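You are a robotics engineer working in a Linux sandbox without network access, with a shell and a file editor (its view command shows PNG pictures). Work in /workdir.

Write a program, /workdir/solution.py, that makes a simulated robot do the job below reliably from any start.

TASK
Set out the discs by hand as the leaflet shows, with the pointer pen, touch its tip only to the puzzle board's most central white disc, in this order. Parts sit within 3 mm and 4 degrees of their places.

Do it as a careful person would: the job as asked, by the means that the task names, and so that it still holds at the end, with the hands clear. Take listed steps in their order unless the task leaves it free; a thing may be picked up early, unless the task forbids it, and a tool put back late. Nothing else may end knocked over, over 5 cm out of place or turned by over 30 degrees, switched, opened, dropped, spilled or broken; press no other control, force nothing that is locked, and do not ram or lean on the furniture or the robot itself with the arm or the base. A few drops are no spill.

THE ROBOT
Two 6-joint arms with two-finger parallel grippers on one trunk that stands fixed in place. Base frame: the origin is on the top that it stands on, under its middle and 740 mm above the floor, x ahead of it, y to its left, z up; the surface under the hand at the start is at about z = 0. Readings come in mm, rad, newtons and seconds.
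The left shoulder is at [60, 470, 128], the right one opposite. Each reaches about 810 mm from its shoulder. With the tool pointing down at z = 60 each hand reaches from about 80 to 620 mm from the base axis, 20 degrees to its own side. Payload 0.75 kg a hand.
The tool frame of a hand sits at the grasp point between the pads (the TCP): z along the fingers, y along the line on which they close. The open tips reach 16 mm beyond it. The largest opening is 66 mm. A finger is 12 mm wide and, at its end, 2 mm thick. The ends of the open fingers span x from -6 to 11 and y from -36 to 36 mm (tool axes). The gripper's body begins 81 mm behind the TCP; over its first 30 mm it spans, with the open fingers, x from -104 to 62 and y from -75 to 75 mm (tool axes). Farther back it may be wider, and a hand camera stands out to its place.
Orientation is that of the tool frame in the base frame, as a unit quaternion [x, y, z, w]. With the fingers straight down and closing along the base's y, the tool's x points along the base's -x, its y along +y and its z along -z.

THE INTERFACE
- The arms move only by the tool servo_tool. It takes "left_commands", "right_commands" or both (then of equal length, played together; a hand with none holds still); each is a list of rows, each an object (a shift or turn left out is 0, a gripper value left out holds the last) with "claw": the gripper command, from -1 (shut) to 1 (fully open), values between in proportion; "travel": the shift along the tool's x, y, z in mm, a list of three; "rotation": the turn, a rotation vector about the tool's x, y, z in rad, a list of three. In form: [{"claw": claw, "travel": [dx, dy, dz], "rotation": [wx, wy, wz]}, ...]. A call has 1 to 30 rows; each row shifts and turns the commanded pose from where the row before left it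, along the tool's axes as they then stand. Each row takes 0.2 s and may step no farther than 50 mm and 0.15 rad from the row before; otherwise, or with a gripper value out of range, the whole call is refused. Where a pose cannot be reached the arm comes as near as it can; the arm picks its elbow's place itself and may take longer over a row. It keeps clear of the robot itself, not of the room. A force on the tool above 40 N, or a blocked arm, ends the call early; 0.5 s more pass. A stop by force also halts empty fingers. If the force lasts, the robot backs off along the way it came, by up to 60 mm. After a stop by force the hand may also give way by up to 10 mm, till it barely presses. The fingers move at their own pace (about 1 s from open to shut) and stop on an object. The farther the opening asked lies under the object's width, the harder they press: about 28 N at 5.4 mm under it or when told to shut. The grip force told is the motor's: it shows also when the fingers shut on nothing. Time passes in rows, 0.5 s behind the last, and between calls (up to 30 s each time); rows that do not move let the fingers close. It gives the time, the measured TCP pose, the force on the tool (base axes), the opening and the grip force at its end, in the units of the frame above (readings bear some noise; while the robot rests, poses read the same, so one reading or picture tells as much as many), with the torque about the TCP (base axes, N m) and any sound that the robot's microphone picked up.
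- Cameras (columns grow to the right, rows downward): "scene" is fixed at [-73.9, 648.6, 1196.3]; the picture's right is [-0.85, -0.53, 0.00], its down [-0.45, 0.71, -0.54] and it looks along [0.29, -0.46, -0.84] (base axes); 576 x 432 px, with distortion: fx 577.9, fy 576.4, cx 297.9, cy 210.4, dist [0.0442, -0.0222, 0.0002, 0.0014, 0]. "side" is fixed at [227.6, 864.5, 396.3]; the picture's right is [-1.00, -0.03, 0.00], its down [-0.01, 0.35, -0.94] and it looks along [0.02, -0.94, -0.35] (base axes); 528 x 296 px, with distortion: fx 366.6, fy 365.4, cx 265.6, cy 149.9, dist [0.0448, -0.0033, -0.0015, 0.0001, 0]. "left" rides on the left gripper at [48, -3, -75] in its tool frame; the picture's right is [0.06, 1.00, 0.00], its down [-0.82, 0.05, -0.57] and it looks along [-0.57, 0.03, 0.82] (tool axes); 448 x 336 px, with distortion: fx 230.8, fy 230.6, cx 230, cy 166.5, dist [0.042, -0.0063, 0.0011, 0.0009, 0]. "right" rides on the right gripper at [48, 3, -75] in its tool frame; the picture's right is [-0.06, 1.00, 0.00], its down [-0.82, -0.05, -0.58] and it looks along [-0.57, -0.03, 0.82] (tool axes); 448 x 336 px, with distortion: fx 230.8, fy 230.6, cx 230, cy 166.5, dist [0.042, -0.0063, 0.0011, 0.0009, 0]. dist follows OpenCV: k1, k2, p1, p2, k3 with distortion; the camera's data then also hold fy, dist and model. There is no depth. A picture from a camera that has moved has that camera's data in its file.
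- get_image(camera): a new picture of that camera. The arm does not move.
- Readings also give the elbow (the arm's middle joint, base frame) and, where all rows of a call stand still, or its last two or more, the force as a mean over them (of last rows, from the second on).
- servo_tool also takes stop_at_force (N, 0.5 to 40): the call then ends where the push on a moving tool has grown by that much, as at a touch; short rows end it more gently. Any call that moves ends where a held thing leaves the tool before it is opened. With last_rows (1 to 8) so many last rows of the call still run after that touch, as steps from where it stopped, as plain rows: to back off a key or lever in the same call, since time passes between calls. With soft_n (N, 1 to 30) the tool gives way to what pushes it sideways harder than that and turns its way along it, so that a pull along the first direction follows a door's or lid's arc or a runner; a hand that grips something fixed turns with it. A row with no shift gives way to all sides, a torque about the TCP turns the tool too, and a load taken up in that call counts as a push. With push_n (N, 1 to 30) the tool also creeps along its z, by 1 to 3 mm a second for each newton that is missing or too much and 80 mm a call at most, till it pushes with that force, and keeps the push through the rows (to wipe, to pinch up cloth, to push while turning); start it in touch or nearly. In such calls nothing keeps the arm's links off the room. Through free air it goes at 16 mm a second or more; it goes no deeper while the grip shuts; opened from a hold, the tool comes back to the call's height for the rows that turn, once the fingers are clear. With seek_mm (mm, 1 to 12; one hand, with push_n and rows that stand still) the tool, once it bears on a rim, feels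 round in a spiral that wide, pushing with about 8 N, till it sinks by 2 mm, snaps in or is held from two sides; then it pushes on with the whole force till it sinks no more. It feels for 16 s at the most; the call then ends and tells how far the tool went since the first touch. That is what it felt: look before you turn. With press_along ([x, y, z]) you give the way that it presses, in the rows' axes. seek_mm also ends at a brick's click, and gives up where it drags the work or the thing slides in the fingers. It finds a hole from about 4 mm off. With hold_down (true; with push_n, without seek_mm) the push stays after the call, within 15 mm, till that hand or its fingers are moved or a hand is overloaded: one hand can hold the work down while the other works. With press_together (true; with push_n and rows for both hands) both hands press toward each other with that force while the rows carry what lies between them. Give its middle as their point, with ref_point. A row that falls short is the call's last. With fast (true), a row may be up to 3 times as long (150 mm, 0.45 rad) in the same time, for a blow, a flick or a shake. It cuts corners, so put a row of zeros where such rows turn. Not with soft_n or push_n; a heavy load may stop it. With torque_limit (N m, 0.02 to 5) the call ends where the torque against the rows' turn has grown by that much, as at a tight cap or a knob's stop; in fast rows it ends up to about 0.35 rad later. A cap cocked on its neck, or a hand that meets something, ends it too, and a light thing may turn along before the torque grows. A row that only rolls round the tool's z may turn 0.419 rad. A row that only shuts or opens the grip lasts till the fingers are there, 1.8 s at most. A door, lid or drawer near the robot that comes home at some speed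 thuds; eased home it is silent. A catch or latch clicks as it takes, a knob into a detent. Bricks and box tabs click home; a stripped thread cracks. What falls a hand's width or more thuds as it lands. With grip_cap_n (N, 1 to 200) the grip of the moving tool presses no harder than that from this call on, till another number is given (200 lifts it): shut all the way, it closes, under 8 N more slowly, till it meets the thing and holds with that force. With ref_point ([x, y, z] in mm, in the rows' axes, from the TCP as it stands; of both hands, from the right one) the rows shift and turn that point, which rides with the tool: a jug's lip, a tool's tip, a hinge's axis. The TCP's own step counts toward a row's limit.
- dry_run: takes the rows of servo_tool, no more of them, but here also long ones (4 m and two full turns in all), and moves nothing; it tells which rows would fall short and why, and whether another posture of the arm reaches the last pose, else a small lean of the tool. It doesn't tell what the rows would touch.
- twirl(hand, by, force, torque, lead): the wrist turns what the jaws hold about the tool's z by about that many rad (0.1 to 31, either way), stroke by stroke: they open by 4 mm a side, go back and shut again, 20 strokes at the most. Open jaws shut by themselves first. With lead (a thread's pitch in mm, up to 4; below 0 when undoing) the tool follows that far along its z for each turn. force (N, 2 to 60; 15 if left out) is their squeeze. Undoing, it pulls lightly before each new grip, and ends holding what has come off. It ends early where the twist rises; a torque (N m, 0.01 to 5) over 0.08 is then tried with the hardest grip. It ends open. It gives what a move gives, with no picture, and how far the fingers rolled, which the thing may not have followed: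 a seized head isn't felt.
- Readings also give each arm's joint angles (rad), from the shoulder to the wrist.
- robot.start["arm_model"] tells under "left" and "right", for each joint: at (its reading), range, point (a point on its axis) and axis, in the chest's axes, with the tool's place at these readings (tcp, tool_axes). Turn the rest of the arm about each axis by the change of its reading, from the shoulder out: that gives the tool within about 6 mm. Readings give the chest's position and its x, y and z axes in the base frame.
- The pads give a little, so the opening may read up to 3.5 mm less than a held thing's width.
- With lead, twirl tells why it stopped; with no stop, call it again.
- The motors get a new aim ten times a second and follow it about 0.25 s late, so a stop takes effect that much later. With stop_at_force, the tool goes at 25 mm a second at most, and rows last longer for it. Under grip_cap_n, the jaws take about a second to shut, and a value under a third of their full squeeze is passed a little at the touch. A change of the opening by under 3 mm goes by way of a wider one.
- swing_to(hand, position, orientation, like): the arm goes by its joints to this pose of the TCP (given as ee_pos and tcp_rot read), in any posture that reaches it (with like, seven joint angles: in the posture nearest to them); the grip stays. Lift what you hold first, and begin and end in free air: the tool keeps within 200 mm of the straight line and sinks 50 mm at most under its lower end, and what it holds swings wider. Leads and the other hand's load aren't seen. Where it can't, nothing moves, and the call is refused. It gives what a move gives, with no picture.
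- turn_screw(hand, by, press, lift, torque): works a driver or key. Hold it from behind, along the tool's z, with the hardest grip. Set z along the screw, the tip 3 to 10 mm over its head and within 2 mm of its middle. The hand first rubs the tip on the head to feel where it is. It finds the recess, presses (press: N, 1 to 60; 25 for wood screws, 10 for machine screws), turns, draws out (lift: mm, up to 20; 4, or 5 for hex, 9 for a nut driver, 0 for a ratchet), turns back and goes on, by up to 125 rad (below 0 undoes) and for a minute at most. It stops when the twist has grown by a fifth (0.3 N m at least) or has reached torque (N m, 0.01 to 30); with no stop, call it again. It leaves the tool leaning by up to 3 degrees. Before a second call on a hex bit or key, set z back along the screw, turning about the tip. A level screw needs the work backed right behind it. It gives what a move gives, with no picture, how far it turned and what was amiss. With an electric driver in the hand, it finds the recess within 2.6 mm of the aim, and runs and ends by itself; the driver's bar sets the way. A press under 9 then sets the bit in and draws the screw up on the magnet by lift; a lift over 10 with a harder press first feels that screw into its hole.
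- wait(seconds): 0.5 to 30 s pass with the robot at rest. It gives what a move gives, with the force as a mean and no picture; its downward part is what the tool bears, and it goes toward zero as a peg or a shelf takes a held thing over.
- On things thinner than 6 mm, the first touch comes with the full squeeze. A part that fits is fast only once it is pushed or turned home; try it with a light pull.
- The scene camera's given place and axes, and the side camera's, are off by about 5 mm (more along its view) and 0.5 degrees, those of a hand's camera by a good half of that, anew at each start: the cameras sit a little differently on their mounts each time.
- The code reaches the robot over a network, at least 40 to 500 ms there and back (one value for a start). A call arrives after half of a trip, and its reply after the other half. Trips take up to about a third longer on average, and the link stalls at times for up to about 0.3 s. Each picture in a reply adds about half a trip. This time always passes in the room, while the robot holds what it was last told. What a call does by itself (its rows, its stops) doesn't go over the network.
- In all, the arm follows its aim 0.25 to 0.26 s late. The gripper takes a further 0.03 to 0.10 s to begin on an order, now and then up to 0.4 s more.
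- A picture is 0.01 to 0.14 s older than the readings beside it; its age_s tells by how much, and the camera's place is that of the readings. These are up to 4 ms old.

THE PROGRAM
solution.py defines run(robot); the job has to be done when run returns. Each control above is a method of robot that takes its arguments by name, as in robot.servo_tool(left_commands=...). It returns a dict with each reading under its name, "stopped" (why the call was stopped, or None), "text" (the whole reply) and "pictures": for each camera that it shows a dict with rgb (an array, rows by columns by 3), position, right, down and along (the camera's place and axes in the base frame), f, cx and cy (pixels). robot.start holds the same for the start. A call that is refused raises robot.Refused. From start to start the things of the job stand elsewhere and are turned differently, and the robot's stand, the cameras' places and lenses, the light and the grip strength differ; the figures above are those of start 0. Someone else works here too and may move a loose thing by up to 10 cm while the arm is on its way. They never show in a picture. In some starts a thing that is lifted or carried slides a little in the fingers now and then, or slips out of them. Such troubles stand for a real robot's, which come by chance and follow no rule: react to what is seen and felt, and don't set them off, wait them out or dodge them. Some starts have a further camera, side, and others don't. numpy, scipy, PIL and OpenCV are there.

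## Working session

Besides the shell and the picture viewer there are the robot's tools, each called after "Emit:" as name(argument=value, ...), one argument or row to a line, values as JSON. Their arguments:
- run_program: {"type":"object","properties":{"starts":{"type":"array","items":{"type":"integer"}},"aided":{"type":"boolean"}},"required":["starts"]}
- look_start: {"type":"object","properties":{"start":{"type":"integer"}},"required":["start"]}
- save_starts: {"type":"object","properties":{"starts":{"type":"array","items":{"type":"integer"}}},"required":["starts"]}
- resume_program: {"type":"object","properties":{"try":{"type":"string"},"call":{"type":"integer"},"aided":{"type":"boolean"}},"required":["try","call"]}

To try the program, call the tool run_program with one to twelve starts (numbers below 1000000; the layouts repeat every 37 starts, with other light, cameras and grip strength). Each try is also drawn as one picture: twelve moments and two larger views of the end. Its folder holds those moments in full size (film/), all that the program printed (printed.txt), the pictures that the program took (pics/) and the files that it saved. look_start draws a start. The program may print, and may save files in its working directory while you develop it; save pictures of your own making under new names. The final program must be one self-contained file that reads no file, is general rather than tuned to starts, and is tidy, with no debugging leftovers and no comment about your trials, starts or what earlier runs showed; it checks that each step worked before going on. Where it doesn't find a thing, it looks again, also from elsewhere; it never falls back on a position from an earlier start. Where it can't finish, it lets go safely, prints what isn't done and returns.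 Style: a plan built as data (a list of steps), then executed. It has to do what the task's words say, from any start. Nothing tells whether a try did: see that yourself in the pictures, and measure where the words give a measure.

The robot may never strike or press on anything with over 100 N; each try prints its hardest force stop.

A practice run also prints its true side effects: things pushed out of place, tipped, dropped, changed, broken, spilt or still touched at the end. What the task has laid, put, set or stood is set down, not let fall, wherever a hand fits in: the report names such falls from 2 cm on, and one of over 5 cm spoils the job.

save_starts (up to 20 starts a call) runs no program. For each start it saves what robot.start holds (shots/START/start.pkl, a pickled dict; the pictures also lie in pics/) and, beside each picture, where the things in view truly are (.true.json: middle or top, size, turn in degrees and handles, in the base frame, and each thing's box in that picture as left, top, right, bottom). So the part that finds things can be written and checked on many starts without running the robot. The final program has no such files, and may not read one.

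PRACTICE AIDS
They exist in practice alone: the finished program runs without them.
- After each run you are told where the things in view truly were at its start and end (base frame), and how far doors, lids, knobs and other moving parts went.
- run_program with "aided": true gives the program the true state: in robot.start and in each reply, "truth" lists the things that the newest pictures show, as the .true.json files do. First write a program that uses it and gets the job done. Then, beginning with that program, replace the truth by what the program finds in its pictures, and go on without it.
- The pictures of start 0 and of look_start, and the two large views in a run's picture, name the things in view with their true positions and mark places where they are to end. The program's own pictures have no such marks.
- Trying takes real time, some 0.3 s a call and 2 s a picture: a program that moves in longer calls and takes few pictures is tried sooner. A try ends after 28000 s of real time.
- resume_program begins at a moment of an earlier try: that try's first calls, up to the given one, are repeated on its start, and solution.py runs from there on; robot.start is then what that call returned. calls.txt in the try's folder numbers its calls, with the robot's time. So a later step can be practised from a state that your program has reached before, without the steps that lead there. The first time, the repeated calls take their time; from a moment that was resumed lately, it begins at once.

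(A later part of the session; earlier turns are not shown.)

```bash
cd /workdir && cat src/f_table.py; cat src/z_debug.py
```

```text
# ---------------------------------------------------------------- what lies where

class Table:
    """What is known of the table, and the looks and journeys of the arms over it."""

    # Views about the board's middle: beyond it, beside it, height, roll and lean (in degrees).
    BOARD_VIEWS = ((-250, 0, 230, 0, 10), (-90, 0, 200, 50, 0), (-70, -50, 100, 85, 8), (-90, 0, 80, 0, -8),
                   (-60, 50, 100, -85, 0), (30, 0, 95, -160, 22), (-40, 0, 130, -60, 15), (-170, -40, 210, 30, -5))
    # Views over an arm's half of the table: degrees toward the middle, distance, height and lean.
    SURVEY_VIEWS = ((75, 310, 225, 18), (50, 340, 225, 18), (27, 370, 225, 18), (4, 340, 225, 18),
                    (10, 200, 225, 24), (55, 190, 225, 24), (100, 200, 225, 24))
    SEARCH_VIEWS = (tuple((inward, 470, 190, 8) for inward in range(-10, 71, 16))
                    + tuple((inward, 320, 190, 18) for inward in range(-30, 111, 20))
                    + tuple((inward, 190, 190, 24) for inward in range(-40, 141, 36)))

    def __init__(self, robot):
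        self.robot = robot
        self.arms = [Arm(robot, "left"), Arm(robot, "right")]
        self.board = self.sheet = self.block = None
        self.views = []
        self.pattern, self.filled, self.discs = {}, set(), []
        self.attempt, self.last_seen = 0, np.zeros(3)

    def cell_pose(self, cell):
        """The pose of a disc that sits in this cell's pocket."""
        return self.board @ shift(*cell_point(cell) + UP * (DISC_HEIGHT / 2 - POCKET_DEPTH))

    def over_board(self, point, border=0.0):
        return np.abs(apply(inv(self.board), point)[:2]).max() < BOARD_HALF + border

    def nearest_arm(self, point):
        return min(self.arms, key=lambda arm: arm.distance(point))

    def holder(self):
        return next((arm for arm in self.arms if arm.load), None)

    def space(self, arm, opening, without=()):
        stand = np.mean([each.shoulder - each.linkage.shoulder for each in self.arms], 0)
        solids = {"table": Solid(np.eye(4), (2000, 2000, 0), 0), "mast foot": Solid.post(stand, 50, 70),
                  "mast": Solid(shift(*stand + 50 * UP) @ turn("y", -20 * DEG), (0, 0, 600), 30)}
        for each, (radius, top) in itertools.product(self.arms, ((95, 20), (80, 80), (68, 160))):
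            solids[each, top] = Solid.post(each.shoulder, radius, top)
        if self.board is not None:
            solids["board"] = Solid(raised(self.board, -BOARD_TOP), (BOARD_HALF, BOARD_HALF, BOARD_TOP), 0)
        if self.sheet is not None:
            half = np.array([SHEET_WIDTH / 2, SHEET_LENGTH / 2, 50])
            solids["leaflet"] = Solid(self.sheet @ shift(0, half[1], -half[2]), half + 10, 0)
        if self.block is not None:
            solids["block"] = Solid(self.block, BLOCK_HALF + 3, 0)
            if not (arm.load and arm.load.thing == "pen"):
                solids["pen"] = Solid.post(self.block[:3, 3], 20, HOLE_FLOOR + PEN_TIP + PEN_END + 8)
        solids.update({disc: Solid(disc.pose, (0, 0, DISC_HEIGHT / 2), DISC_RADIUS) for disc in self.discs})
        solids.update({cell: Solid(self.cell_pose(cell), (0, 0, DISC_HEIGHT / 2), DISC_RADIUS) for cell in self.filled})
        balls = hand_balls(opening)
        if arm.load:
            balls = np.r_[balls, np.c_[apply(arm.load.held, arm.load.balls[:, :3]), arm.load.balls[:, 3]]]
        return Space(arm, balls, [solid for name, solid in solids.items() if name not in without])

    def travel(self, arm, pose, opening=FULL_OPENING):
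        """Takes a hand to a pose by a clear way; with a load it stays shut and low."""
        if arm.load:
            arm.trim = UP * max(arm.trim[2], 0)
            arm.follow(self.space(arm, arm.opening).route(arm.goal, pose, stay_low=True))
            arm.check_hold()
        else:
            arm.trim = np.zeros(3)
            arm.follow(self.space(arm, opening).route(arm.goal, pose, stay_low=False), opening)

    def make_way(self, arm=None):
        """Parks every arm but this one."""
        for other in self.arms:
            rest = other.pose_at(-other.side * 5 * DEG, 210, 240, 0, 20 * DEG)
            if other is not arm and norm((other.goal - rest)[:3, 3]) > 30:
                self.travel(other, rest)

    def look_from(self, arm, pose):
        self.make_way(arm)
        self.travel(arm, arm.within_reach(pose))
        return arm.look()

    def looks(self, arm, poses):
        """Views from those of the poses that the arm can take."""
        space = self.space(arm, FULL_OPENING)
        return (self.look_from(arm, pose) for pose in poses if space.gap(arm.within_reach(pose)) > Space.ROOM)

    def overview(self, arm, inward, distance, height, lean):
        return arm.pose_at(-arm.side * (inward + 3 * self.attempt) * DEG, distance, height, 0, lean * DEG)

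    def around(self, arm, point, short, height, lean, sides):
        """Poses side by side that look toward a point from so far short of it."""
        outward, distance = arm.stance(shift(*point))[:2]
        distance = max(distance - short, 180)
        return [arm.pose_at(outward + side / distance, distance, height, 0, lean * DEG) for side in sides]

    def find_board(self):
        """Finds the board roughly, with the fixed cameras if they show it, else with the hands'."""
        self.make_way()
        names = [name for name in ("scene", "side") if name in self.robot.start["pictures"]]
        fixed = (View(self.robot.get_image(camera=name)["pictures"][name]) for name in names)
        by_hand = (self.look_from(arm, self.overview(arm, 55, 330, 260, 5)) for arm in self.arms)
        views = []
        for view in itertools.chain(fixed, by_hand):
            views.append(view)
            self.board = spot_board(views + [View(self.robot.start["pictures"]["scene"])])
            if self.board is not None:
                return
        raise Trouble("the board is not to be seen")

    def calibrate(self, arm):
        if self.attempt:
            self.find_board()
        outward, distance = arm.stance(self.board)[:2]
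        views = [self.look_from(arm, arm.pose_at(outward + arm.side * beside / distance,
                                                 distance + beyond - 10 * self.attempt, height + 12 * self.attempt,
                                                 arm.side * roll * DEG, lean * DEG))
                 for beyond, beside, height, roll, lean in self.BOARD_VIEWS]
        arm.calibrate(views, self.board)
        self.views += views

    def survey(self, arm):
        views = list(self.looks(arm, [self.overview(arm, *each) for each in self.SURVEY_VIEWS]))
        self.note_discs(views)
        self.note_block(views)
        self.views += views

    def views_over_board(self, headings):
        """The views taken so far, then new ones from over the board's middle."""
        yield from self.views
        for arm in self.arms:
            point = self.board[:3, 3] + (-30, 0, 180 - 15 * self.attempt)
            yield from self.looks(arm, [hand_pose(point, heading * DEG, -8 * DEG) for heading in headings])

    def find_stripe(self):
        samplers = []
        for view in self.views_over_board((0, 90, -90, 180)):
            samplers.append(partial(view.colours_at, self.board))
            side = stripe_side(samplers, 0.14) if len(samplers) >= len(self.views) else None
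            if side is not None:
                self.board = self.board @ QUARTERS[side]
                return
        raise Trouble("the board's red stripe is not to be seen")

    def read_leaflet(self):
        """Takes the pattern from the plan view, once a second picture agrees with it."""
        votes = Counter()
        for view in self.views_over_board((0, 25, -25)):
            for pattern, corners in filter(None, (read_diagram(view, each) for each in find_diagrams(view))):
                votes[pattern] += 1
                sheet = fit_sheet(view, corners)
                if sheet is not None and votes[pattern] > 1:
                    self.pattern, self.sheet = dict(pattern), sheet
                    return
        raise Trouble("the leaflet's plan view is not to be read")

    def find_board_again(self):
        """Finds the board anew from higher up, where it is not as it was."""
        arm = self.holder() or self.nearest_arm(self.board[:3, 3])
        views = list(self.looks(arm, self.around(arm, self.board[:3, 3], 130, 180, 10, (-120, -40, 40, 120))))
        rough = spot_board(views) if views else None
        guess = self.board if rough is None else turned_like(rough, self.board)
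        sightings = [seen for seen in (see_board(view, guess, leeway=0) for view in views) if seen is not None]
        for one, other in itertools.combinations(sightings, 2):
            if norm((one - other)[:3, 3]) < 4:
                self.board = one
                return
        raise Trouble("the board is no longer to be seen")

    def look_over_board(self, arm, pose):
        """Looks from a pose that keeps its place over the board, and renews the board's pose."""
        relative = inv(self.board) @ pose
        self.travel(arm, pose)
        view = arm.look()
        seen = see_board(view, self.board)
        if seen is None:
            self.find_board_again()
            self.travel(arm, self.board @ relative)
            view = arm.look()
            seen = see_board(view, self.board)
        note('board', None if seen is None else dg(untwist(inv(self.board) @ seen)))
        self.board = self.board if seen is None else seen
        return view

    def anchored(self, view):
        """The view, with its camera placed by the board's grid where that shows."""
        seen = see_board(view, self.board)
        if seen is not None:
            view.camera = self.board @ inv(seen) @ view.camera
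        return view

    def note_discs(self, views):
        """Brings the list of loose discs in line with what these views show."""
        if any(has_moved(view, inv(self.board) @ view.camera) for view in views):
            self.find_board_again()
        seated = [self.cell_pose(cell)[:3, 3] for cell in self.filled]
        found, unseen = [], []
        for disc in self.discs + [spot for view in views for spot in spot_discs(view)]:
            shares = [share_shown(view, disc.at, DISC_RADIUS + 2) for view in views]
            if max(shares, default=0) < 0.7:
                unseen += [disc] * (disc in self.discs)
            elif all(norm(disc.at - point) > 25 for point in seated + [each.at for each in found]):
                pose, quality = self.fit_disc([view for view, share in zip(views, shares) if share > 0.4], disc)
                stayed = disc in self.discs and norm(pose[:3, 3] - disc.at) < 3 and not self.over_board(disc.at)
                if quality > (0.45 if stayed else 0.7):
                    found.append(Disc(disc.colour, pose))
        self.discs = found + [disc for disc in unseen if all(norm(disc.at - each.at) > 35 for each in found)]

    def fit_disc(self, views, disc):
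        """A disc's pose near its last one, and how well it fits; an empty pocket does not."""
        shape = DISCS[disc.colour]
        if self.over_board(disc.at, DISC_RADIUS):
            guess = shift(*disc.at[:2], BOARD_TOP + (DISC_HEIGHT - POCKET_DEPTH) / 2)
            pose, quality = fit_shape(views, shape, guess, (8, 8, 3, 0.2, 0.2, 0), (8, 4, 2, 1.2))
        else:
            pose, quality = fit_shape(views, shape, shift(*disc.at[:2], DISC_HEIGHT / 2), (8, 8, 0.5, 0, 0, 0))
        faces_camera = any(unit((view.camera - pose)[:3, 3]) @ pose[:3, 2] > 0.55 for view in views)
        green = np.mean([is_green(view.colours_at(pose, ring(8) * 10 + UP * DISC_HEIGHT / 2)) for view in views])
        return pose, quality * (faces_camera and green < 0.4)

    def note_block(self, views):
        """Brings the block's pose in line with what these views show; None where it has gone."""
        def showing(pose):
            return [view for view in views if pose is not None and share_shown(view, pose[:3, 3], 30) > 0.7]

        if self.block is not None and not showing(self.block):
            return
        known, self.block, best = self.block, None, 0.0
        for guess, least in [(known, 0.4)] + [(spot, 0.53) for spot in spot_blocks(views)]:
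            if showing(guess):
                pose, quality = fit_shape(showing(guess), BLOCK, guess, (6, 6, 0.5, 0, 0, 0.3), (8, 5, 3, 2))
                if quality > max(least, best):
                    self.block, best = pose, quality
        note('block', None if known is None or self.block is None else (self.block - known)[:2, 3], best)

    def review(self, point):
        """Looks again from above at a point and at the block near it, since things may have been moved."""
        arm = self.nearest_arm(point)
        views = list(self.looks(arm, self.around(arm, point, 0, 200, 18, [0])))
        if self.block is not None and self.nearest_arm(self.block[:3, 3]) is arm:
            if all(share_shown(view, self.block[:3, 3], 60) < 0.7 for view in views):
                views += self.looks(arm, self.around(arm, self.block[:3, 3], 0, 200, 10, [0]))
            self.last_seen = self.block[:3, 3]
            self.note_block(views)
            self.find_block()
        self.note_discs(views)

    def find_block(self):
        self.search(lambda: self.block is not None)
        if self.block is None:
            raise Trouble("the pen's block is not to be seen")

    def search_views(self):
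        """Views all over the table, beginning where the missing thing was last seen."""
        near = self.last_seen
        for arm in sorted(self.arms, key=lambda each: each.distance(near)):
            poses = sorted((self.overview(arm, *each) for each in self.SEARCH_VIEWS),
                           key=lambda pose: norm(pose[:3, 3] - near))
            yield from self.looks(arm, self.around(arm, near, 0, 225, 18, [0]) + poses)

    def search(self, found):
        """Looks over the table for discs and the block until what is wanted has been found."""
        views = self.search_views()
        while not found() and (view := next(views, None)):
            self.note_discs([view])
            note('search', len(self.discs))
            if self.block is None:
                self.note_block([view])


# ---- development wrapper
import pickle, time, traceback
np.set_printoptions(precision=1, suppress=True, linewidth=200)
def dg(v): return np.r_[v[:3], np.degrees(v[3:])]
LOG = []
NOTES = []
def note(*a):
    NOTES.append(' '.join(f'{x:.2f}' if isinstance(x, float) else '[' + ' '.join(f'{y:.1f}' for y in x) + ']' if isinstance(x, np.ndarray) else str(x) for x in a))
JOBS = []
_look, _follow, _run, _init = Arm.look, Arm.follow, run, Job.__init__
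def _caller():
    return '/'.join(f.name for f in traceback.extract_stack()[-7:-2] if f.name not in ('run', '<module>', 'execute', '<listcomp>', 'move', 'retry'))
class Spy:
    def __init__(self, robot):
        self._r = robot; self.start = robot.start; self.Refused = robot.Refused; self.n = 0; self.last = None
    def __getattr__(self, name):
        def call(**k):
            self.n += 1
            self.last = getattr(self._r, name)(**k)
            t = self.last.get('text', '')
            if self.last.get('stopped') or 'sound' in t.lower() or 'thud' in t.lower():
                print(f'  [{self.n}] {_caller()} stopped={self.last.get("stopped")}', [l for l in t.split('\n') if 'sound' in l.lower() or 'thud' in l.lower()])
            if name == 'get_image' and k['camera'] in ('scene', 'side'):
                LOG.append(dict(kind='fixed', n=self.n, picture=self.last['pictures'][k['camera']], truth=self.last.get('truth')))
            return self.last
        return call
def look(self):
    view = _look(self)
    LOG.append(dict(kind='look', n=self.robot.n, arm=self.name, by=_caller(), picture=self.robot.last['pictures'][self.name], view=view,
                    opening=self.opening, mount=self.mount, truth=self.robot.last.get('truth'), board=JOBS[0].board))
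    return view
def follow(self, poses, *a, **k):
    try:
        return _follow(self, poses, *a, **k)
    finally:
        LOG.append(dict(kind='move', n=self.robot.n, arm=self.name, by=_caller(), goal=poses[-1], trim=self.trim.copy(), pose=self.pose, rows=len(poses),
                        reply={k: v for k, v in self.reply.items() if k not in ('pictures', 'arm_model')}, command=self.command, board=JOBS[0].board))
def init(self, robot):
    JOBS.append(self); _init(self, robot)
Arm.look, Arm.follow, Job.__init__ = look, follow, init
def run(robot):
    t0 = time.process_time(); spy = Spy(robot)
    try:
        _run(spy)
    except Exception:
        print('\n'.join(l for l in traceback.format_exc().split('\n') if l.strip(' ~^'))[-420:])
    for e in LOG:
        if 'view' in e:
            v = e.pop('view'); e.update(camera=v.camera, hand=v.hand, joints=v.joints)
    job = JOBS[0]
    arms = {a.name: dict(offsets=a.offsets, flange=a.flange, foot=a.foot, mount=a.mount, told_mount=a.told_mount) for a in job.arms}
    pickle.dump(dict(start=robot.start, log=LOG, arms=arms, board=job.board), open('log.pkl', 'wb'))
    open('notes.txt', 'w').write(' | '.join(NOTES) + '\n')
    print('calls', spy.n, 'cpu', round(time.process_time() - t0))
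```

Emit:
run_program(
  starts=[1000,1001,1002,1005,1006],
)

```text
start 1000: the program ran to its end; ended at 539 s after 370 calls; force stops 0; side effects: none; picture: runs/022_start1000/film.png
truly, at the start (base frame, mm): puzzle board middle [302.0, 61.0, 9.0], turned -92.0 degrees; puzzle disc middle [204.0, -187.0, 7.0], turned -88.0 degrees; puzzle disc middle [73.0, 208.0, 7.0], turned -119.0 degrees; puzzle disc middle [251.0, 319.0, 7.0], turned -75.0 degrees; puzzle disc middle [358.0, -351.0, 7.0], turned 107.0 degrees; puzzle disc middle [337.0, 343.0, 7.0], turned 18.0 degrees; puzzle disc middle [341.0, -216.0, 7.0], turned -81.0 degrees; puzzle disc middle [185.0, 488.0, 7.0], turned -29.0 degrees; pointer pen middle [459.0, -271.0, 76.0], turned -92.0 degrees; pen block middle [461.0, -266.0, 29.0], turned -92.0 degrees; leaflet middle [634.0, 148.0, 133.0], turned -95.0 degrees
truly, at the end (base frame, mm): puzzle board middle [302.0, 61.0, 9.0], turned -92.0 degrees; puzzle disc middle [330.0, 87.0, 19.0], turned 106.0 degrees; puzzle disc middle [73.0, 208.0, 7.0], turned -119.0 degrees; puzzle disc middle [251.0, 319.0, 7.0], turned -75.0 degrees; puzzle disc middle [358.0, -351.0, 7.0], turned 107.0 degrees; puzzle disc middle [337.0, 343.0, 7.0], turned 18.0 degrees; puzzle disc middle [341.0, -216.0, 7.0], turned -81.0 degrees; puzzle disc middle [185.0, 488.0, 7.0], turned -29.0 degrees; pointer pen middle [464.0, -266.0, 76.0], turned -93.0 degrees; pen block middle [461.0, -266.0, 29.0], turned -93.0 degrees
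Trying to touch the white disc on c3: the right hand INJECTED slip at [259.  23. 164.].
-- cycle done
Trying to put the pen back: the right hand INJECTED slip at [308.  63. 162.].
Trying to put the pen back: the right hand has met something.
Trying to put the pen back: the right hand has met something.
-- cycle done
Done.
calls 370 cpu 25

start 1001: the program ran to its end; ended at 1800 s after 1120 calls; force stops 0; side effects: none; picture: runs/022_start1001/film.png
truly, at the start (base frame, mm): puzzle board middle [390.0, -34.0, 9.0], turned -89.0 degrees; puzzle disc middle [186.0, -265.0, 7.0], turned -94.0 degrees; puzzle disc middle [307.0, 242.0, 7.0], turned 24.0 degrees; puzzle disc middle [371.0, 203.0, 7.0], turned -93.0 degrees; puzzle disc middle [344.0, -384.0, 7.0], turned 72.0 degrees; puzzle disc middle [409.0, 297.0, 7.0], turned -20.0 degrees; puzzle disc middle [288.0, -293.0, 7.0], turned -105.0 degrees; puzzle disc middle [286.0, 367.0, 7.0], turned -162.0 degrees; pointer pen middle [415.0, -276.0, 76.0], turned -92.0 degrees; pen block middle [416.0, -271.0, 29.0], turned -92.0 degrees; leaflet middle [702.0, 7.0, 133.0], turned -92.0 degrees
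truly, at the end (base frame, mm): puzzle board middle [390.0, -35.0, 9.0], turned -89.0 degrees; puzzle disc middle [418.0, -8.0, 19.0], turned -101.0 degrees; puzzle disc middle [307.0, 242.0, 7.0], turned 24.0 degrees; puzzle disc middle [371.0, 203.0, 7.0], turned -93.0 degrees; puzzle disc middle [344.0, -384.0, 7.0], turned 72.0 degrees; puzzle disc middle [409.0, 297.0, 7.0], turned -20.0 degrees; puzzle disc middle [288.0, -293.0, 7.0], turned -105.0 degrees; puzzle disc middle [286.0, 367.0, 7.0], turned -162.0 degrees; pointer pen middle [425.0, -261.0, 60.0], turned 4.0 degrees; pen block middle [416.0, -297.0, 29.0], turned -91.0 degrees
Trying to touch the white disc on c3: the right hand INJECTED slip at [ 335. -112.  166.].
Trying to touch the white disc on c3: the right hand has missed its grip.
Trying to touch the white disc on c3: the right hand has missed its grip.
Trying to put the pen back: the pen's block is no longer where it stood.
Trying to put the pen back: the pen is not to be seen.
Trying to put the pen back: the pen is not to be seen.
Trying to put the pen back: the pen is not to be seen.
Trying to put the pen back: the board is no longer to be seen.
Trying to put the pen back: the right hand feels no touch.
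Trying to put the pen back: the right hand feels no touch.
Not done: put the pen back; again; take the pen; touch the white disc on c3; put the pen back; again; take the hands away.
calls 1120 cpu 70

start 1002: the program ran to its end; ended at 484 s after 314 calls; force stops 0; side effects: none; picture: runs/022_start1002/film.png
truly, at the start (base frame, mm): puzzle board middle [249.0, 21.0, 9.0], turned -91.0 degrees; puzzle disc middle [164.0, -207.0, 7.0], turned -121.0 degrees; puzzle disc middle [157.0, 261.0, 7.0], turned -123.0 degrees; puzzle disc middle [256.0, 392.0, 7.0], turned -65.0 degrees; puzzle disc middle [206.0, -375.0, 7.0], turned 81.0 degrees; puzzle disc middle [318.0, 286.0, 7.0], turned -125.0 degrees; puzzle disc middle [237.0, -230.0, 7.0], turned 50.0 degrees; puzzle disc middle [12.0, 170.0, 7.0], turned 163.0 degrees; pointer pen middle [356.0, -254.0, 76.0], turned -110.0 degrees; pen block middle [359.0, -249.0, 29.0], turned -110.0 degrees; leaflet middle [599.0, -27.0, 133.0], turned -85.0 degrees
truly, at the end (base frame, mm): puzzle board middle [249.0, 21.0, 9.0], turned -91.0 degrees; puzzle disc middle [276.0, 47.0, 19.0], turned -122.0 degrees; puzzle disc middle [157.0, 261.0, 7.0], turned -123.0 degrees; puzzle disc middle [256.0, 392.0, 7.0], turned -65.0 degrees; puzzle disc middle [206.0, -375.0, 7.0], turned 81.0 degrees; puzzle disc middle [318.0, 286.0, 7.0], turned -125.0 degrees; puzzle disc middle [237.0, -230.0, 7.0], turned 50.0 degrees; puzzle disc middle [12.0, 170.0, 7.0], turned 163.0 degrees; pointer pen middle [357.0, -255.0, 76.0], turned -20.0 degrees; pen block middle [358.0, -251.0, 29.0], turned -110.0 degrees
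Trying to put the pen back: the right hand INJECTED slip at [240.  10. 164.].
-- cycle done
Trying to put the pen back: the right hand INJECTED slip at [ 329. -218.  195.].
-- cycle done
Done.
calls 314 cpu 24

start 1005: the program ran to its end; ended at 582 s after 400 calls; force stops 0; side effects: none; picture: runs/022_start1005/film.png
truly, at the start (base frame, mm): puzzle board middle [343.0, 70.0, 9.0], turned -88.0 degrees; puzzle disc middle [178.0, -183.0, 7.0], turned -87.0 degrees; puzzle disc middle [104.0, 181.0, 7.0], turned -61.0 degrees; puzzle disc middle [401.0, 416.0, 7.0], turned -109.0 degrees; puzzle disc middle [28.0, -115.0, 7.0], turned -92.0 degrees; puzzle disc middle [384.0, 311.0, 7.0], turned 153.0 degrees; puzzle disc middle [274.0, -174.0, 7.0], turned -139.0 degrees; puzzle disc middle [260.0, 339.0, 7.0], turned -45.0 degrees; pointer pen middle [380.0, -266.0, 76.0], turned -116.0 degrees; pen block middle [384.0, -262.0, 29.0], turned -116.0 degrees; leaflet middle [651.0, 35.0, 133.0], turned -88.0 degrees
truly, at the end (base frame, mm): puzzle board middle [343.0, 70.0, 9.0], turned -88.0 degrees; puzzle disc middle [369.0, 99.0, 19.0], turned 101.0 degrees; puzzle disc middle [104.0, 181.0, 7.0], turned -61.0 degrees; puzzle disc middle [401.0, 416.0, 7.0], turned -109.0 degrees; puzzle disc middle [28.0, -115.0, 7.0], turned -92.0 degrees; puzzle disc middle [384.0, 311.0, 7.0], turned 153.0 degrees; puzzle disc middle [274.0, -174.0, 7.0], turned -139.0 degrees; puzzle disc middle [260.0, 339.0, 7.0], turned -45.0 degrees; pointer pen middle [412.0, -137.0, 21.0], turned -88.0 degrees; pen block middle [382.0, -264.0, 29.0], turned -116.0 degrees
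  [166] look_from/travel/slip/set_opening/send stopped=None ['heard: thud']
Trying to put the pen back: the right hand INJECTED slip at [ 340. -103.  183.].
Trying to put the pen back: the right hand has met something.
-- cycle done
  [292] look_from/travel/slip/set_opening/send stopped=None ['heard: thud']
Trying to put the pen back: the right hand INJECTED slip at [ 377. -198.  195.].
Trying to put the pen back: no arm can reach the pen where it lies.
Trying to put the pen back: no arm can reach the pen where it lies.
Trying to put the pen back: no arm can reach the pen where it lies.
Trying to put the pen back: no arm can reach the pen where it lies.
Trying to put the pen back: no arm can reach the pen where it lies.
Trying to put the pen back: no arm can reach the pen where it lies.
Not done: put the pen back; again; take the hands away.
calls 400 cpu 37

start 1006: the program ran to its end; ended at 781 s after 440 calls; force stops 0; side effects: none; picture: runs/022_start1006/film.png
truly, at the start (base frame, mm): puzzle board middle [408.0, 33.0, 9.0], turned -90.0 degrees; puzzle disc middle [157.0, -148.0, 7.0], turned -111.0 degrees; puzzle disc middle [164.0, 306.0, 7.0], turned 172.0 degrees; puzzle disc middle [312.0, 253.0, 7.0], turned -97.0 degrees; puzzle disc middle [361.0, -315.0, 7.0], turned 125.0 degrees; puzzle disc middle [476.0, 304.0, 7.0], turned -105.0 degrees; puzzle disc middle [300.0, -198.0, 7.0], turned 61.0 degrees; puzzle disc middle [252.0, 271.0, 7.0], turned 174.0 degrees; pointer pen middle [459.0, -287.0, 76.0], turned -104.0 degrees; pen block middle [462.0, -282.0, 29.0], turned -104.0 degrees; leaflet middle [713.0, 4.0, 133.0], turned -89.0 degrees
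truly, at the end (base frame, mm): puzzle board middle [408.0, 33.0, 9.0], turned -90.0 degrees; puzzle disc middle [434.0, 60.0, 19.0], turned 61.0 degrees; puzzle disc middle [164.0, 306.0, 7.0], turned 172.0 degrees; puzzle disc middle [312.0, 253.0, 7.0], turned -97.0 degrees; puzzle disc middle [361.0, -315.0, 7.0], turned 125.0 degrees; puzzle disc middle [476.0, 304.0, 7.0], turned -105.0 degrees; puzzle disc middle [300.0, -198.0, 7.0], turned 61.0 degrees; puzzle disc middle [252.0, 271.0, 7.0], turned 174.0 degrees; pointer pen middle [463.0, -282.0, 76.0], turned 74.0 degrees; pen block middle [459.0, -286.0, 29.0], turned -106.0 degrees
Trying to set a white disc on c3: the right hand has not yet seated the disc.
Trying to set a white disc on c3: the left hand has not yet seated the disc.
Trying to set a white disc on c3: the left hand has not yet seated the disc.
Trying to put the pen back: the right hand INJECTED slip at [362. -30. 165.].
Trying to put the pen back: the right hand has met something.
-- cycle done
  [369] look_over_board/travel/slip/set_opening/send stopped=None ['heard: thud']
Trying to put the pen back: the right hand INJECTED slip at [399.   5. 159.].
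-- cycle done
Done.
calls 440 cpu 27
```

```bash
cd /workdir && cat tmp/n.sh; echo; cut -c1-1500 runs/022_start1001/notes.txt | head -30; echo ------; cut -c1-900 runs/022_start1006/notes.txt | head -8
```

```text
#!/bin/bash
# usage: n.sh run start [grep]
f=$(ls -d /workdir/runs/0$1_start$2)/notes.txt
grep -E "${3:-.}" $f | sed 's/ | / /g; s/ d \[/ [/g; s/-0\.0/0/g; s/\b0\.0/0/g'

block None 0.00 | block None 0.75 | block [0.1 -1.2] 0.88 | 
c3 right 2.24 [-10.0 0.0 0.0] -1 589 | see [-0.1 0.0 0.4] 0.96 | d [-0.7 0.9 0.1] | d [0.4 0.1 0.5] | grip 38.30 | board [-0.1 -0.5 0.1 0.0 -0.1 -0.1] | held [0.2 -0.0 2.0 0.1 -0.3] 1.00 | d [-0.4 -0.2 -0.9] | level [-0.8 -0.1 2.4] | seat [0.7 -0.8 0.2] 0.99 | 
pen | block [0.0 0.5] 0.78 | pen [-2.7 -4.4 0.1 1.6 -3.8 -0.6] 0.95 | d [-0.1 1.1 -0.3] | d [0.2 0.2 0.9] | grip 11.90 | 
point | board [0.1 0.4 -0.2 0.0 0.1 0.1] | held [1.9 0.0 0.7 0.7 0.5] 0.78 | slant 16.00 | 
pen | block [-1.0 -0.0] 0.97 | pen [-8.6 -6.2 0.3 3.0 -5.4 0.7] 0.39 | fallen [353.9 139.9 -8.4] [-100.0 -0.2 2.3] 0.40 3 | fallen [270.0 -122.4 23.2] [99.9 -4.3 0.3] 0.68 3 | lying right -13.56 [122.3 -49.8 -0.4] | d [-0.5 -1.5 -0.4] | d [0.5 0.2 0.0] | grip 5.20 | 
pen | block [-0.2 -0.1] 0.98 | pen [-8.3 13.7 -0.4 -7.2 -2.9 1.4] 0.47 | d [0.2 0.8 1.3] | d [-0.7 -0.4 -0.0] | grip 0.00 | 
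pen | block [-0.4 -0.2] 0.85 | pen [-4.7 -3.5 0.0 1.7 -0.4 1.1] 0.38 | fallen [278.5 139.3 -1.9] [-98.2 -0.6 18.9] 0.38 3 | fallen [227.0 71.4 18.9] [0.6 99.4 11.1] 0.50 3 | fallen [269.2 -122.1 24.9] [99.6 -4.8 -7.6] 0.74 3 | lying right -10.72 [121.6 -54.4 -0.1] | d [-0.6 -1.5 -0.6] | d [1.0 0.5 1.1] | grip 11.60 | 
point | board [0.1 0.2 0.0 0.1 -0.1 0.0] | held [-0.5 -0.1 0.0 0.8 -7.6] 0.46 | slant 20.00 | d [-2.8 -0.2 1.2] | d [0.4 -0.2 -0.7] | [11.0 -0.6] | [9.0 0.8] | [7.1 0.4] | [5.1 0.1] | [3.4 -0.4] | [0.0 0.3] | [-0.9 1.2] | [-4.0 0.5] | [-4.8 0.4] | [-7.3 0.3] | [-7.4 1.7] | [-7.6 2.3] | [-8.1 3.0] | [-8.5 3.7] | touch -8.52 | 
back | board [0.5 0.6 1.0 0.0 -0.1 -0.0] | held [3.6 -0.1 -0.3 0.2 7.7] 0.15 | block [-0.3 0.6] 0.60 | d [-0.1 -0.4 -0.2] | d [-1.0 0.3 -0.4] | d [1.3 -1.3 -0.1] | d [0.9 -1.0 0.0] | d [0.4 0.5 -1.7] | [10.7 5.8] | [2.6 -2.5] | [-0.2 -1.8] | [-1.0 2.4] | [-1.2 4.7] | floor -1.15 | block None 0.00 | search 6 | block None 0.84 | block [-0.0 0.2] 0.81 | pen [-2.4 -4.6 0.2 2.1 -2.2 1.1] 0.28 | 
pen | block [-0.3 0.0] 0.87 | pen [0.2 3.7 0.1 -2.8 -0.2 0.6] 0.28 | fallen [313.0 -219.2 19.6] [-100.0 -0.1 0.3] 0.41 3 | fallen [227.1 -168.4 16.1] [-0.3 -99.5 10.1] 0.42 3 | fallen [454.6 -266.0 27.3] [87.1 -37.5 -31.8] 0.36 2 | fallen [432.8 -286.8 19.7] [-22.9 97.2 4.4] 0.44 2 | fallen [289.5 -233.3 43.5] [-100.0 0.0 -0.3] 0.53 3 | fallen [226.9 -150.8 16.2] [-0.3 -99.8 6.0] 0.55 3 | fallen [347.5 139.8 -7.5] [-100.0 -0.1 2.7] 0.42 3 | fallen [-41.6 -149.3 32.2] [6.7 -99.2 10.9] 0.85 1 | fallen [227.1 71.3 12.2] [0.6 100.0 1.8] 0.41 3 | fallen [86.8 182.1 6.5] [3.4 -97.9 -19.9] 0.00 3 | fallen [67.2 369.4 -1.5] [-94.2 -7.7 32.7] 0.23 2 | fallen [375.5 623.6 6.6] [100.0 -0.6 -2.1] 0.19 3 | block [0.2 0.0] 0.82 | pen [-4.4 -3.2 0.1 -0.3 -2.8 0.1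] 0.34 | 
pen | block [-0.0 -0.1] 0.79 | pen [-0.1 -2.8 0.2 0.2 2.9 -0.8] 0.36 | fallen [424.1 -260.0 19.9] [-8.6 98.3 -16.1] 0.53 2 | fallen [450.9 -270.3 36.0] [85.7 -46.4 -22.6] 0.34 2 | fallen [226.7 -168.5 22.1] [0.6 -98.2 -19.0] 0.43 3 | fallen [273.5 -218.8 22.6] [-100.0 -0.1 -0.3] 0.47 3 | fallen [437.7 -287.0 6.4] [-29.3 94.9 12.0] 0.41 2 | fallen [226.9 37.5 12.6] [-0.3 99.3 12.0] 0.56 3 | fallen [316.9 139.2 6.2] [-100.0 0.1 -1.2] 0.45 3 | fallen [211.4 64.7 64.2] [-0.2 100.0 1.5] 0.41 3 | fallen [45.8 11.9 14.2] [-15.7 95.3 -25.9] 0.23 2 | fallen [85.4 181.8 6.4] [3.4 -97.9 -19.9] 0.00 3 | fallen [289.6 483.6 6.2] [-3.1 -100.0 -0.0] 0.02 3 | block [-0.3 0.4] 0.82 | pen [-3.0 7.1 0.0 -2.5 -2.0 0.0] 0.37 | 
pen | block [0.2 -0.0] 0.75 | pen [-2.7 6.7 0.1 -3.2 -1.9 -0.6] 0.40 | fallen [424.0 -259.8 19.9] [-8.8 98.2 -16.9] 0.52 2 | fallen [422.0 -275.6 33.4] [1.8 96.1 27.4] 0.39 3 | fallen [261.2 -218.9 22.7] [-100.0 0.7 -1.5] 0.41 3 | fallen [450.9 -271.5 37.5] [84.1 -52.6 -12.3] 0.31 2 | fallen [441.0 -284.9 1.8] [-34.7 91.1 22.3] 0.39 2 | fallen [226.2 53.5 21.9] [-0.6 99.5 9.5] 0.43 3 | fallen [283.3 139.8 -10.8] [-100.0 0.1 1.5] 0.40 3 | fallen [226.4 70.6 18.5] [-0.9 99.2 12.9] 0.41 3 | fallen [226.6 84.2 27.2] [1.2 97.9 -20.5] 0.37 3 | fallen [211.3 64.3 -1.2] [0.3 100.0 -2.9] 0.38 3 | fallen [48.5 -22.5 28.3] [40.6 88.9 21.1] 0.29 1 | fallen [78.3 349.2 67.3] [-99.6 -0.2 -9.2] 0.26 2 | fallen [36.3 247.3 8.4] [-3.4 -97.9 -19.9] 0.00 3 | fallen [-28.5 -19.7 10.9] [-4.5 -97.0 -23.8] 0.31 1 | fallen [-106.1 447.2 26.4] [-91.9 20.3 -33.7] 0.41 1 | block [0.0 -0.2] 0.73 | pen [3.5 -2.2 0.0 0.1 2.2 1.0] 0.36 | 
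pen | block [-0.3 0.4] 0.88 | pen [2.7 6.8 -0.0 -2.5 2.1 0.4] 0.33 | fallen [311.5 -219.1 18.6] [-99.8 0.3 -6.6] 0.40 3 | fallen [425.4 -288.2 41.1] [-7.2 99.6 -4.3] 0.60 2 | lying right -11.67 [-117.2 -52.4 -0.4] | d [-0.0 0.2 0.9] | d [-0.0 -0.5 -1.2] | grip 11.90 | 
back | 
back | board [-0.6 -0.5 -1.2 -0.0 0.1 0.0] | held [0.1 -0.3 -0.1 0.5 -0.5] 0.15 | block [0.1 -1.1] 0.59 | d [0.4 -0.4 -1.0] | d [-1.6 1.1 1.4] | d [-1.1 0.8 -1.1] | d [0.9 -1.2 -0.8] | d [1.2 0.4 -0.3] | [6.4 -0.5] | [3.0 0.2] | [-0.3 -0.3] | [-2.8 0.2] | [-5.6 -1.1] | [-8.7 -0.7] | [-12.0 -0.2] | [-14.4 -0.5] | [-17.0 0.1] | [-20.4 0.2] | 
back | board [0.5 -0.7 0.0 -0.3 0.1 -0.1] | held [0.0 -0.3 0.0 0.6 -0.0] 0.16 | block [0.1 0.4] 0.53 | d [-0.8 0.5 -1.6] | d [-0.6 -0.9 1.2] | d [0.9 0.3 0.2] | d [0.1 0.8 0.2] | d [-0.7 0.2 0.5] | [6.1 -0.6] | [3.8 1.2] | [1.3 0.2] | [-1.9 0.1] | [-5.3 1.0] | [-7.4 1.1] | [-10.3 0.7] | [-12.6 -0.4] | [-16.2 0.5] | [-19.3 0.7] | 
back | board [-0.2 -0.1 0.1 -0.0 -0.0 0.0] | held [0.0 -0.3 -0.0 0.6 -4.0] 0.12 | block [-0.3 -0.4] 0.48 | d [-2.0 0.4 -1.3] | d [0.3 0.6 -0.1] | d [-0.1 -0.2 -0.6] | d [1.0 0.5 -0.8] | [6.6 0.0] | [3.4 -0.7] | [0.9 -0.3] | [-2.0 -0.2] | [-5.1 -0.8] | [-7.8 -0.9] | [-11.0 -0.5] | [-14.3 -0.7] | [-17.5 0.1] | [-20.9 -0.8] | d [1.1 -0.0 -0.7] | [96.6 0.0] | [92.7 0.2] | [89.5 1.5] | [84.8 -0.7] | [81.2 0.8] | [77.0 1.1] | [72.7 0.7] | [68.9 0.0] | [65.8 -0.3] | [60.9 0.0] | [57.8 -0.3] | [53.0 1.3] | [50.7 2.9] | [49.9 5.3] | [42.4 2.8] | [39.1 3.5] | [39.0 6.8] | [38.8 11.5]
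------
block None 0.00 | block None 0.79 | block [-1.4 -0.7] 0.84 | 
c3 right 5.45 [20.0 0.0 -165.0] -1 645 | see [-0.3 0.5 0.4] 1.00 | d [0.6 0.4 1.5] | d [-0.4 0.2 0.5] | grip 38.60 | board [0.2 0.0 -0.2 -0.0 -0.2 -0.1] | held [1.0 -0.0 2.4 -0.2 1.7] 1.00 | d [0.7 -0.4 -0.8] | level [1.0 -0.2 3.7] | seat [4.7 -0.4 2.6] 0.93 | 
c3 left 4.14 [-10.0 0.0 0.0] -1 560 | see [-0.6 0.9 2.0] 1.00 | d [-0.7 -2.2 3.2] | d [-1.0 1.2 -1.3] | grip 38.60 | board [-0.4 0.0 0.2 -0.0 0.2 0.1] | held [-1.6 0.1 0.6 0.6 -2.8] 0.88 | d [-0.1 -0.1 -0.4] | level [0.6 1.5 5.2] | seat [2.1 0.2 2.3] 0.91 | 
c3 left 4.64 [-10.0 30.0 30.0] -1 560 | see [-1.0 -0.7 1.5] 1.00 | d [0.7 -0.6 2.8] | d [0.2 -0.4 1.2] | grip 38.60 | board [-0.3 0.1 0.1 0.1 -0.1 0.0] | held [-1.0 0.1 0.5 0.3 -5.4] 1.00 | d [-0.7 -0.8 1.1] | d [-0.2 -0.7 -0.3] | level [0.5 1.1 5.5] | seat [2.1 0.5 2.4] 0.88 | 
c3 left 4.66 [-10.0 -30.0 -30.0] -1 560 | see [-0.0 0.4 1.5] 1.00 | d [-0.6 -2.1 3.1] | d [0.4 0.4 0.3] | grip 39.10 | board [0.3 -0.1 -0.1 -0.1 0.0 -0.0] | held [2.6 -0.2 1.3 0.6 -3.2] 0.67 | d [-0.4 0.6 -1.0] | level [-1.0 -0.9 2.6] | seat [-0.8 -0.4 0.4] 0.94 | 
pen | block [0.5 -0.0] 0.89 | pen [-2.5 -4.5 0.1 1.7 -4.3 -0.8] 0.97 | d [1.3 0.9 3.3] | d [-0.4 -0.3 -0.2] | grip 11.90 | 
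point | board [0.3 -0.3 -0.4 0.0 -0.1 0.0] | held [0.4 0.0 0.3 0.1 -0.3] 0.81 | slant 24.00 | d [1.6 0.7 7.4] | [5.7 -2.0] | [3.5 -0.1] | [2.4 0.1] | [1.4 4.2] | touch 1.38 | 
back | block [-0.8 -0.1] 0.98 | pen [-9.9 -7.3 -0.4 3.0 -2.3 0.5] 0.45 | 
```

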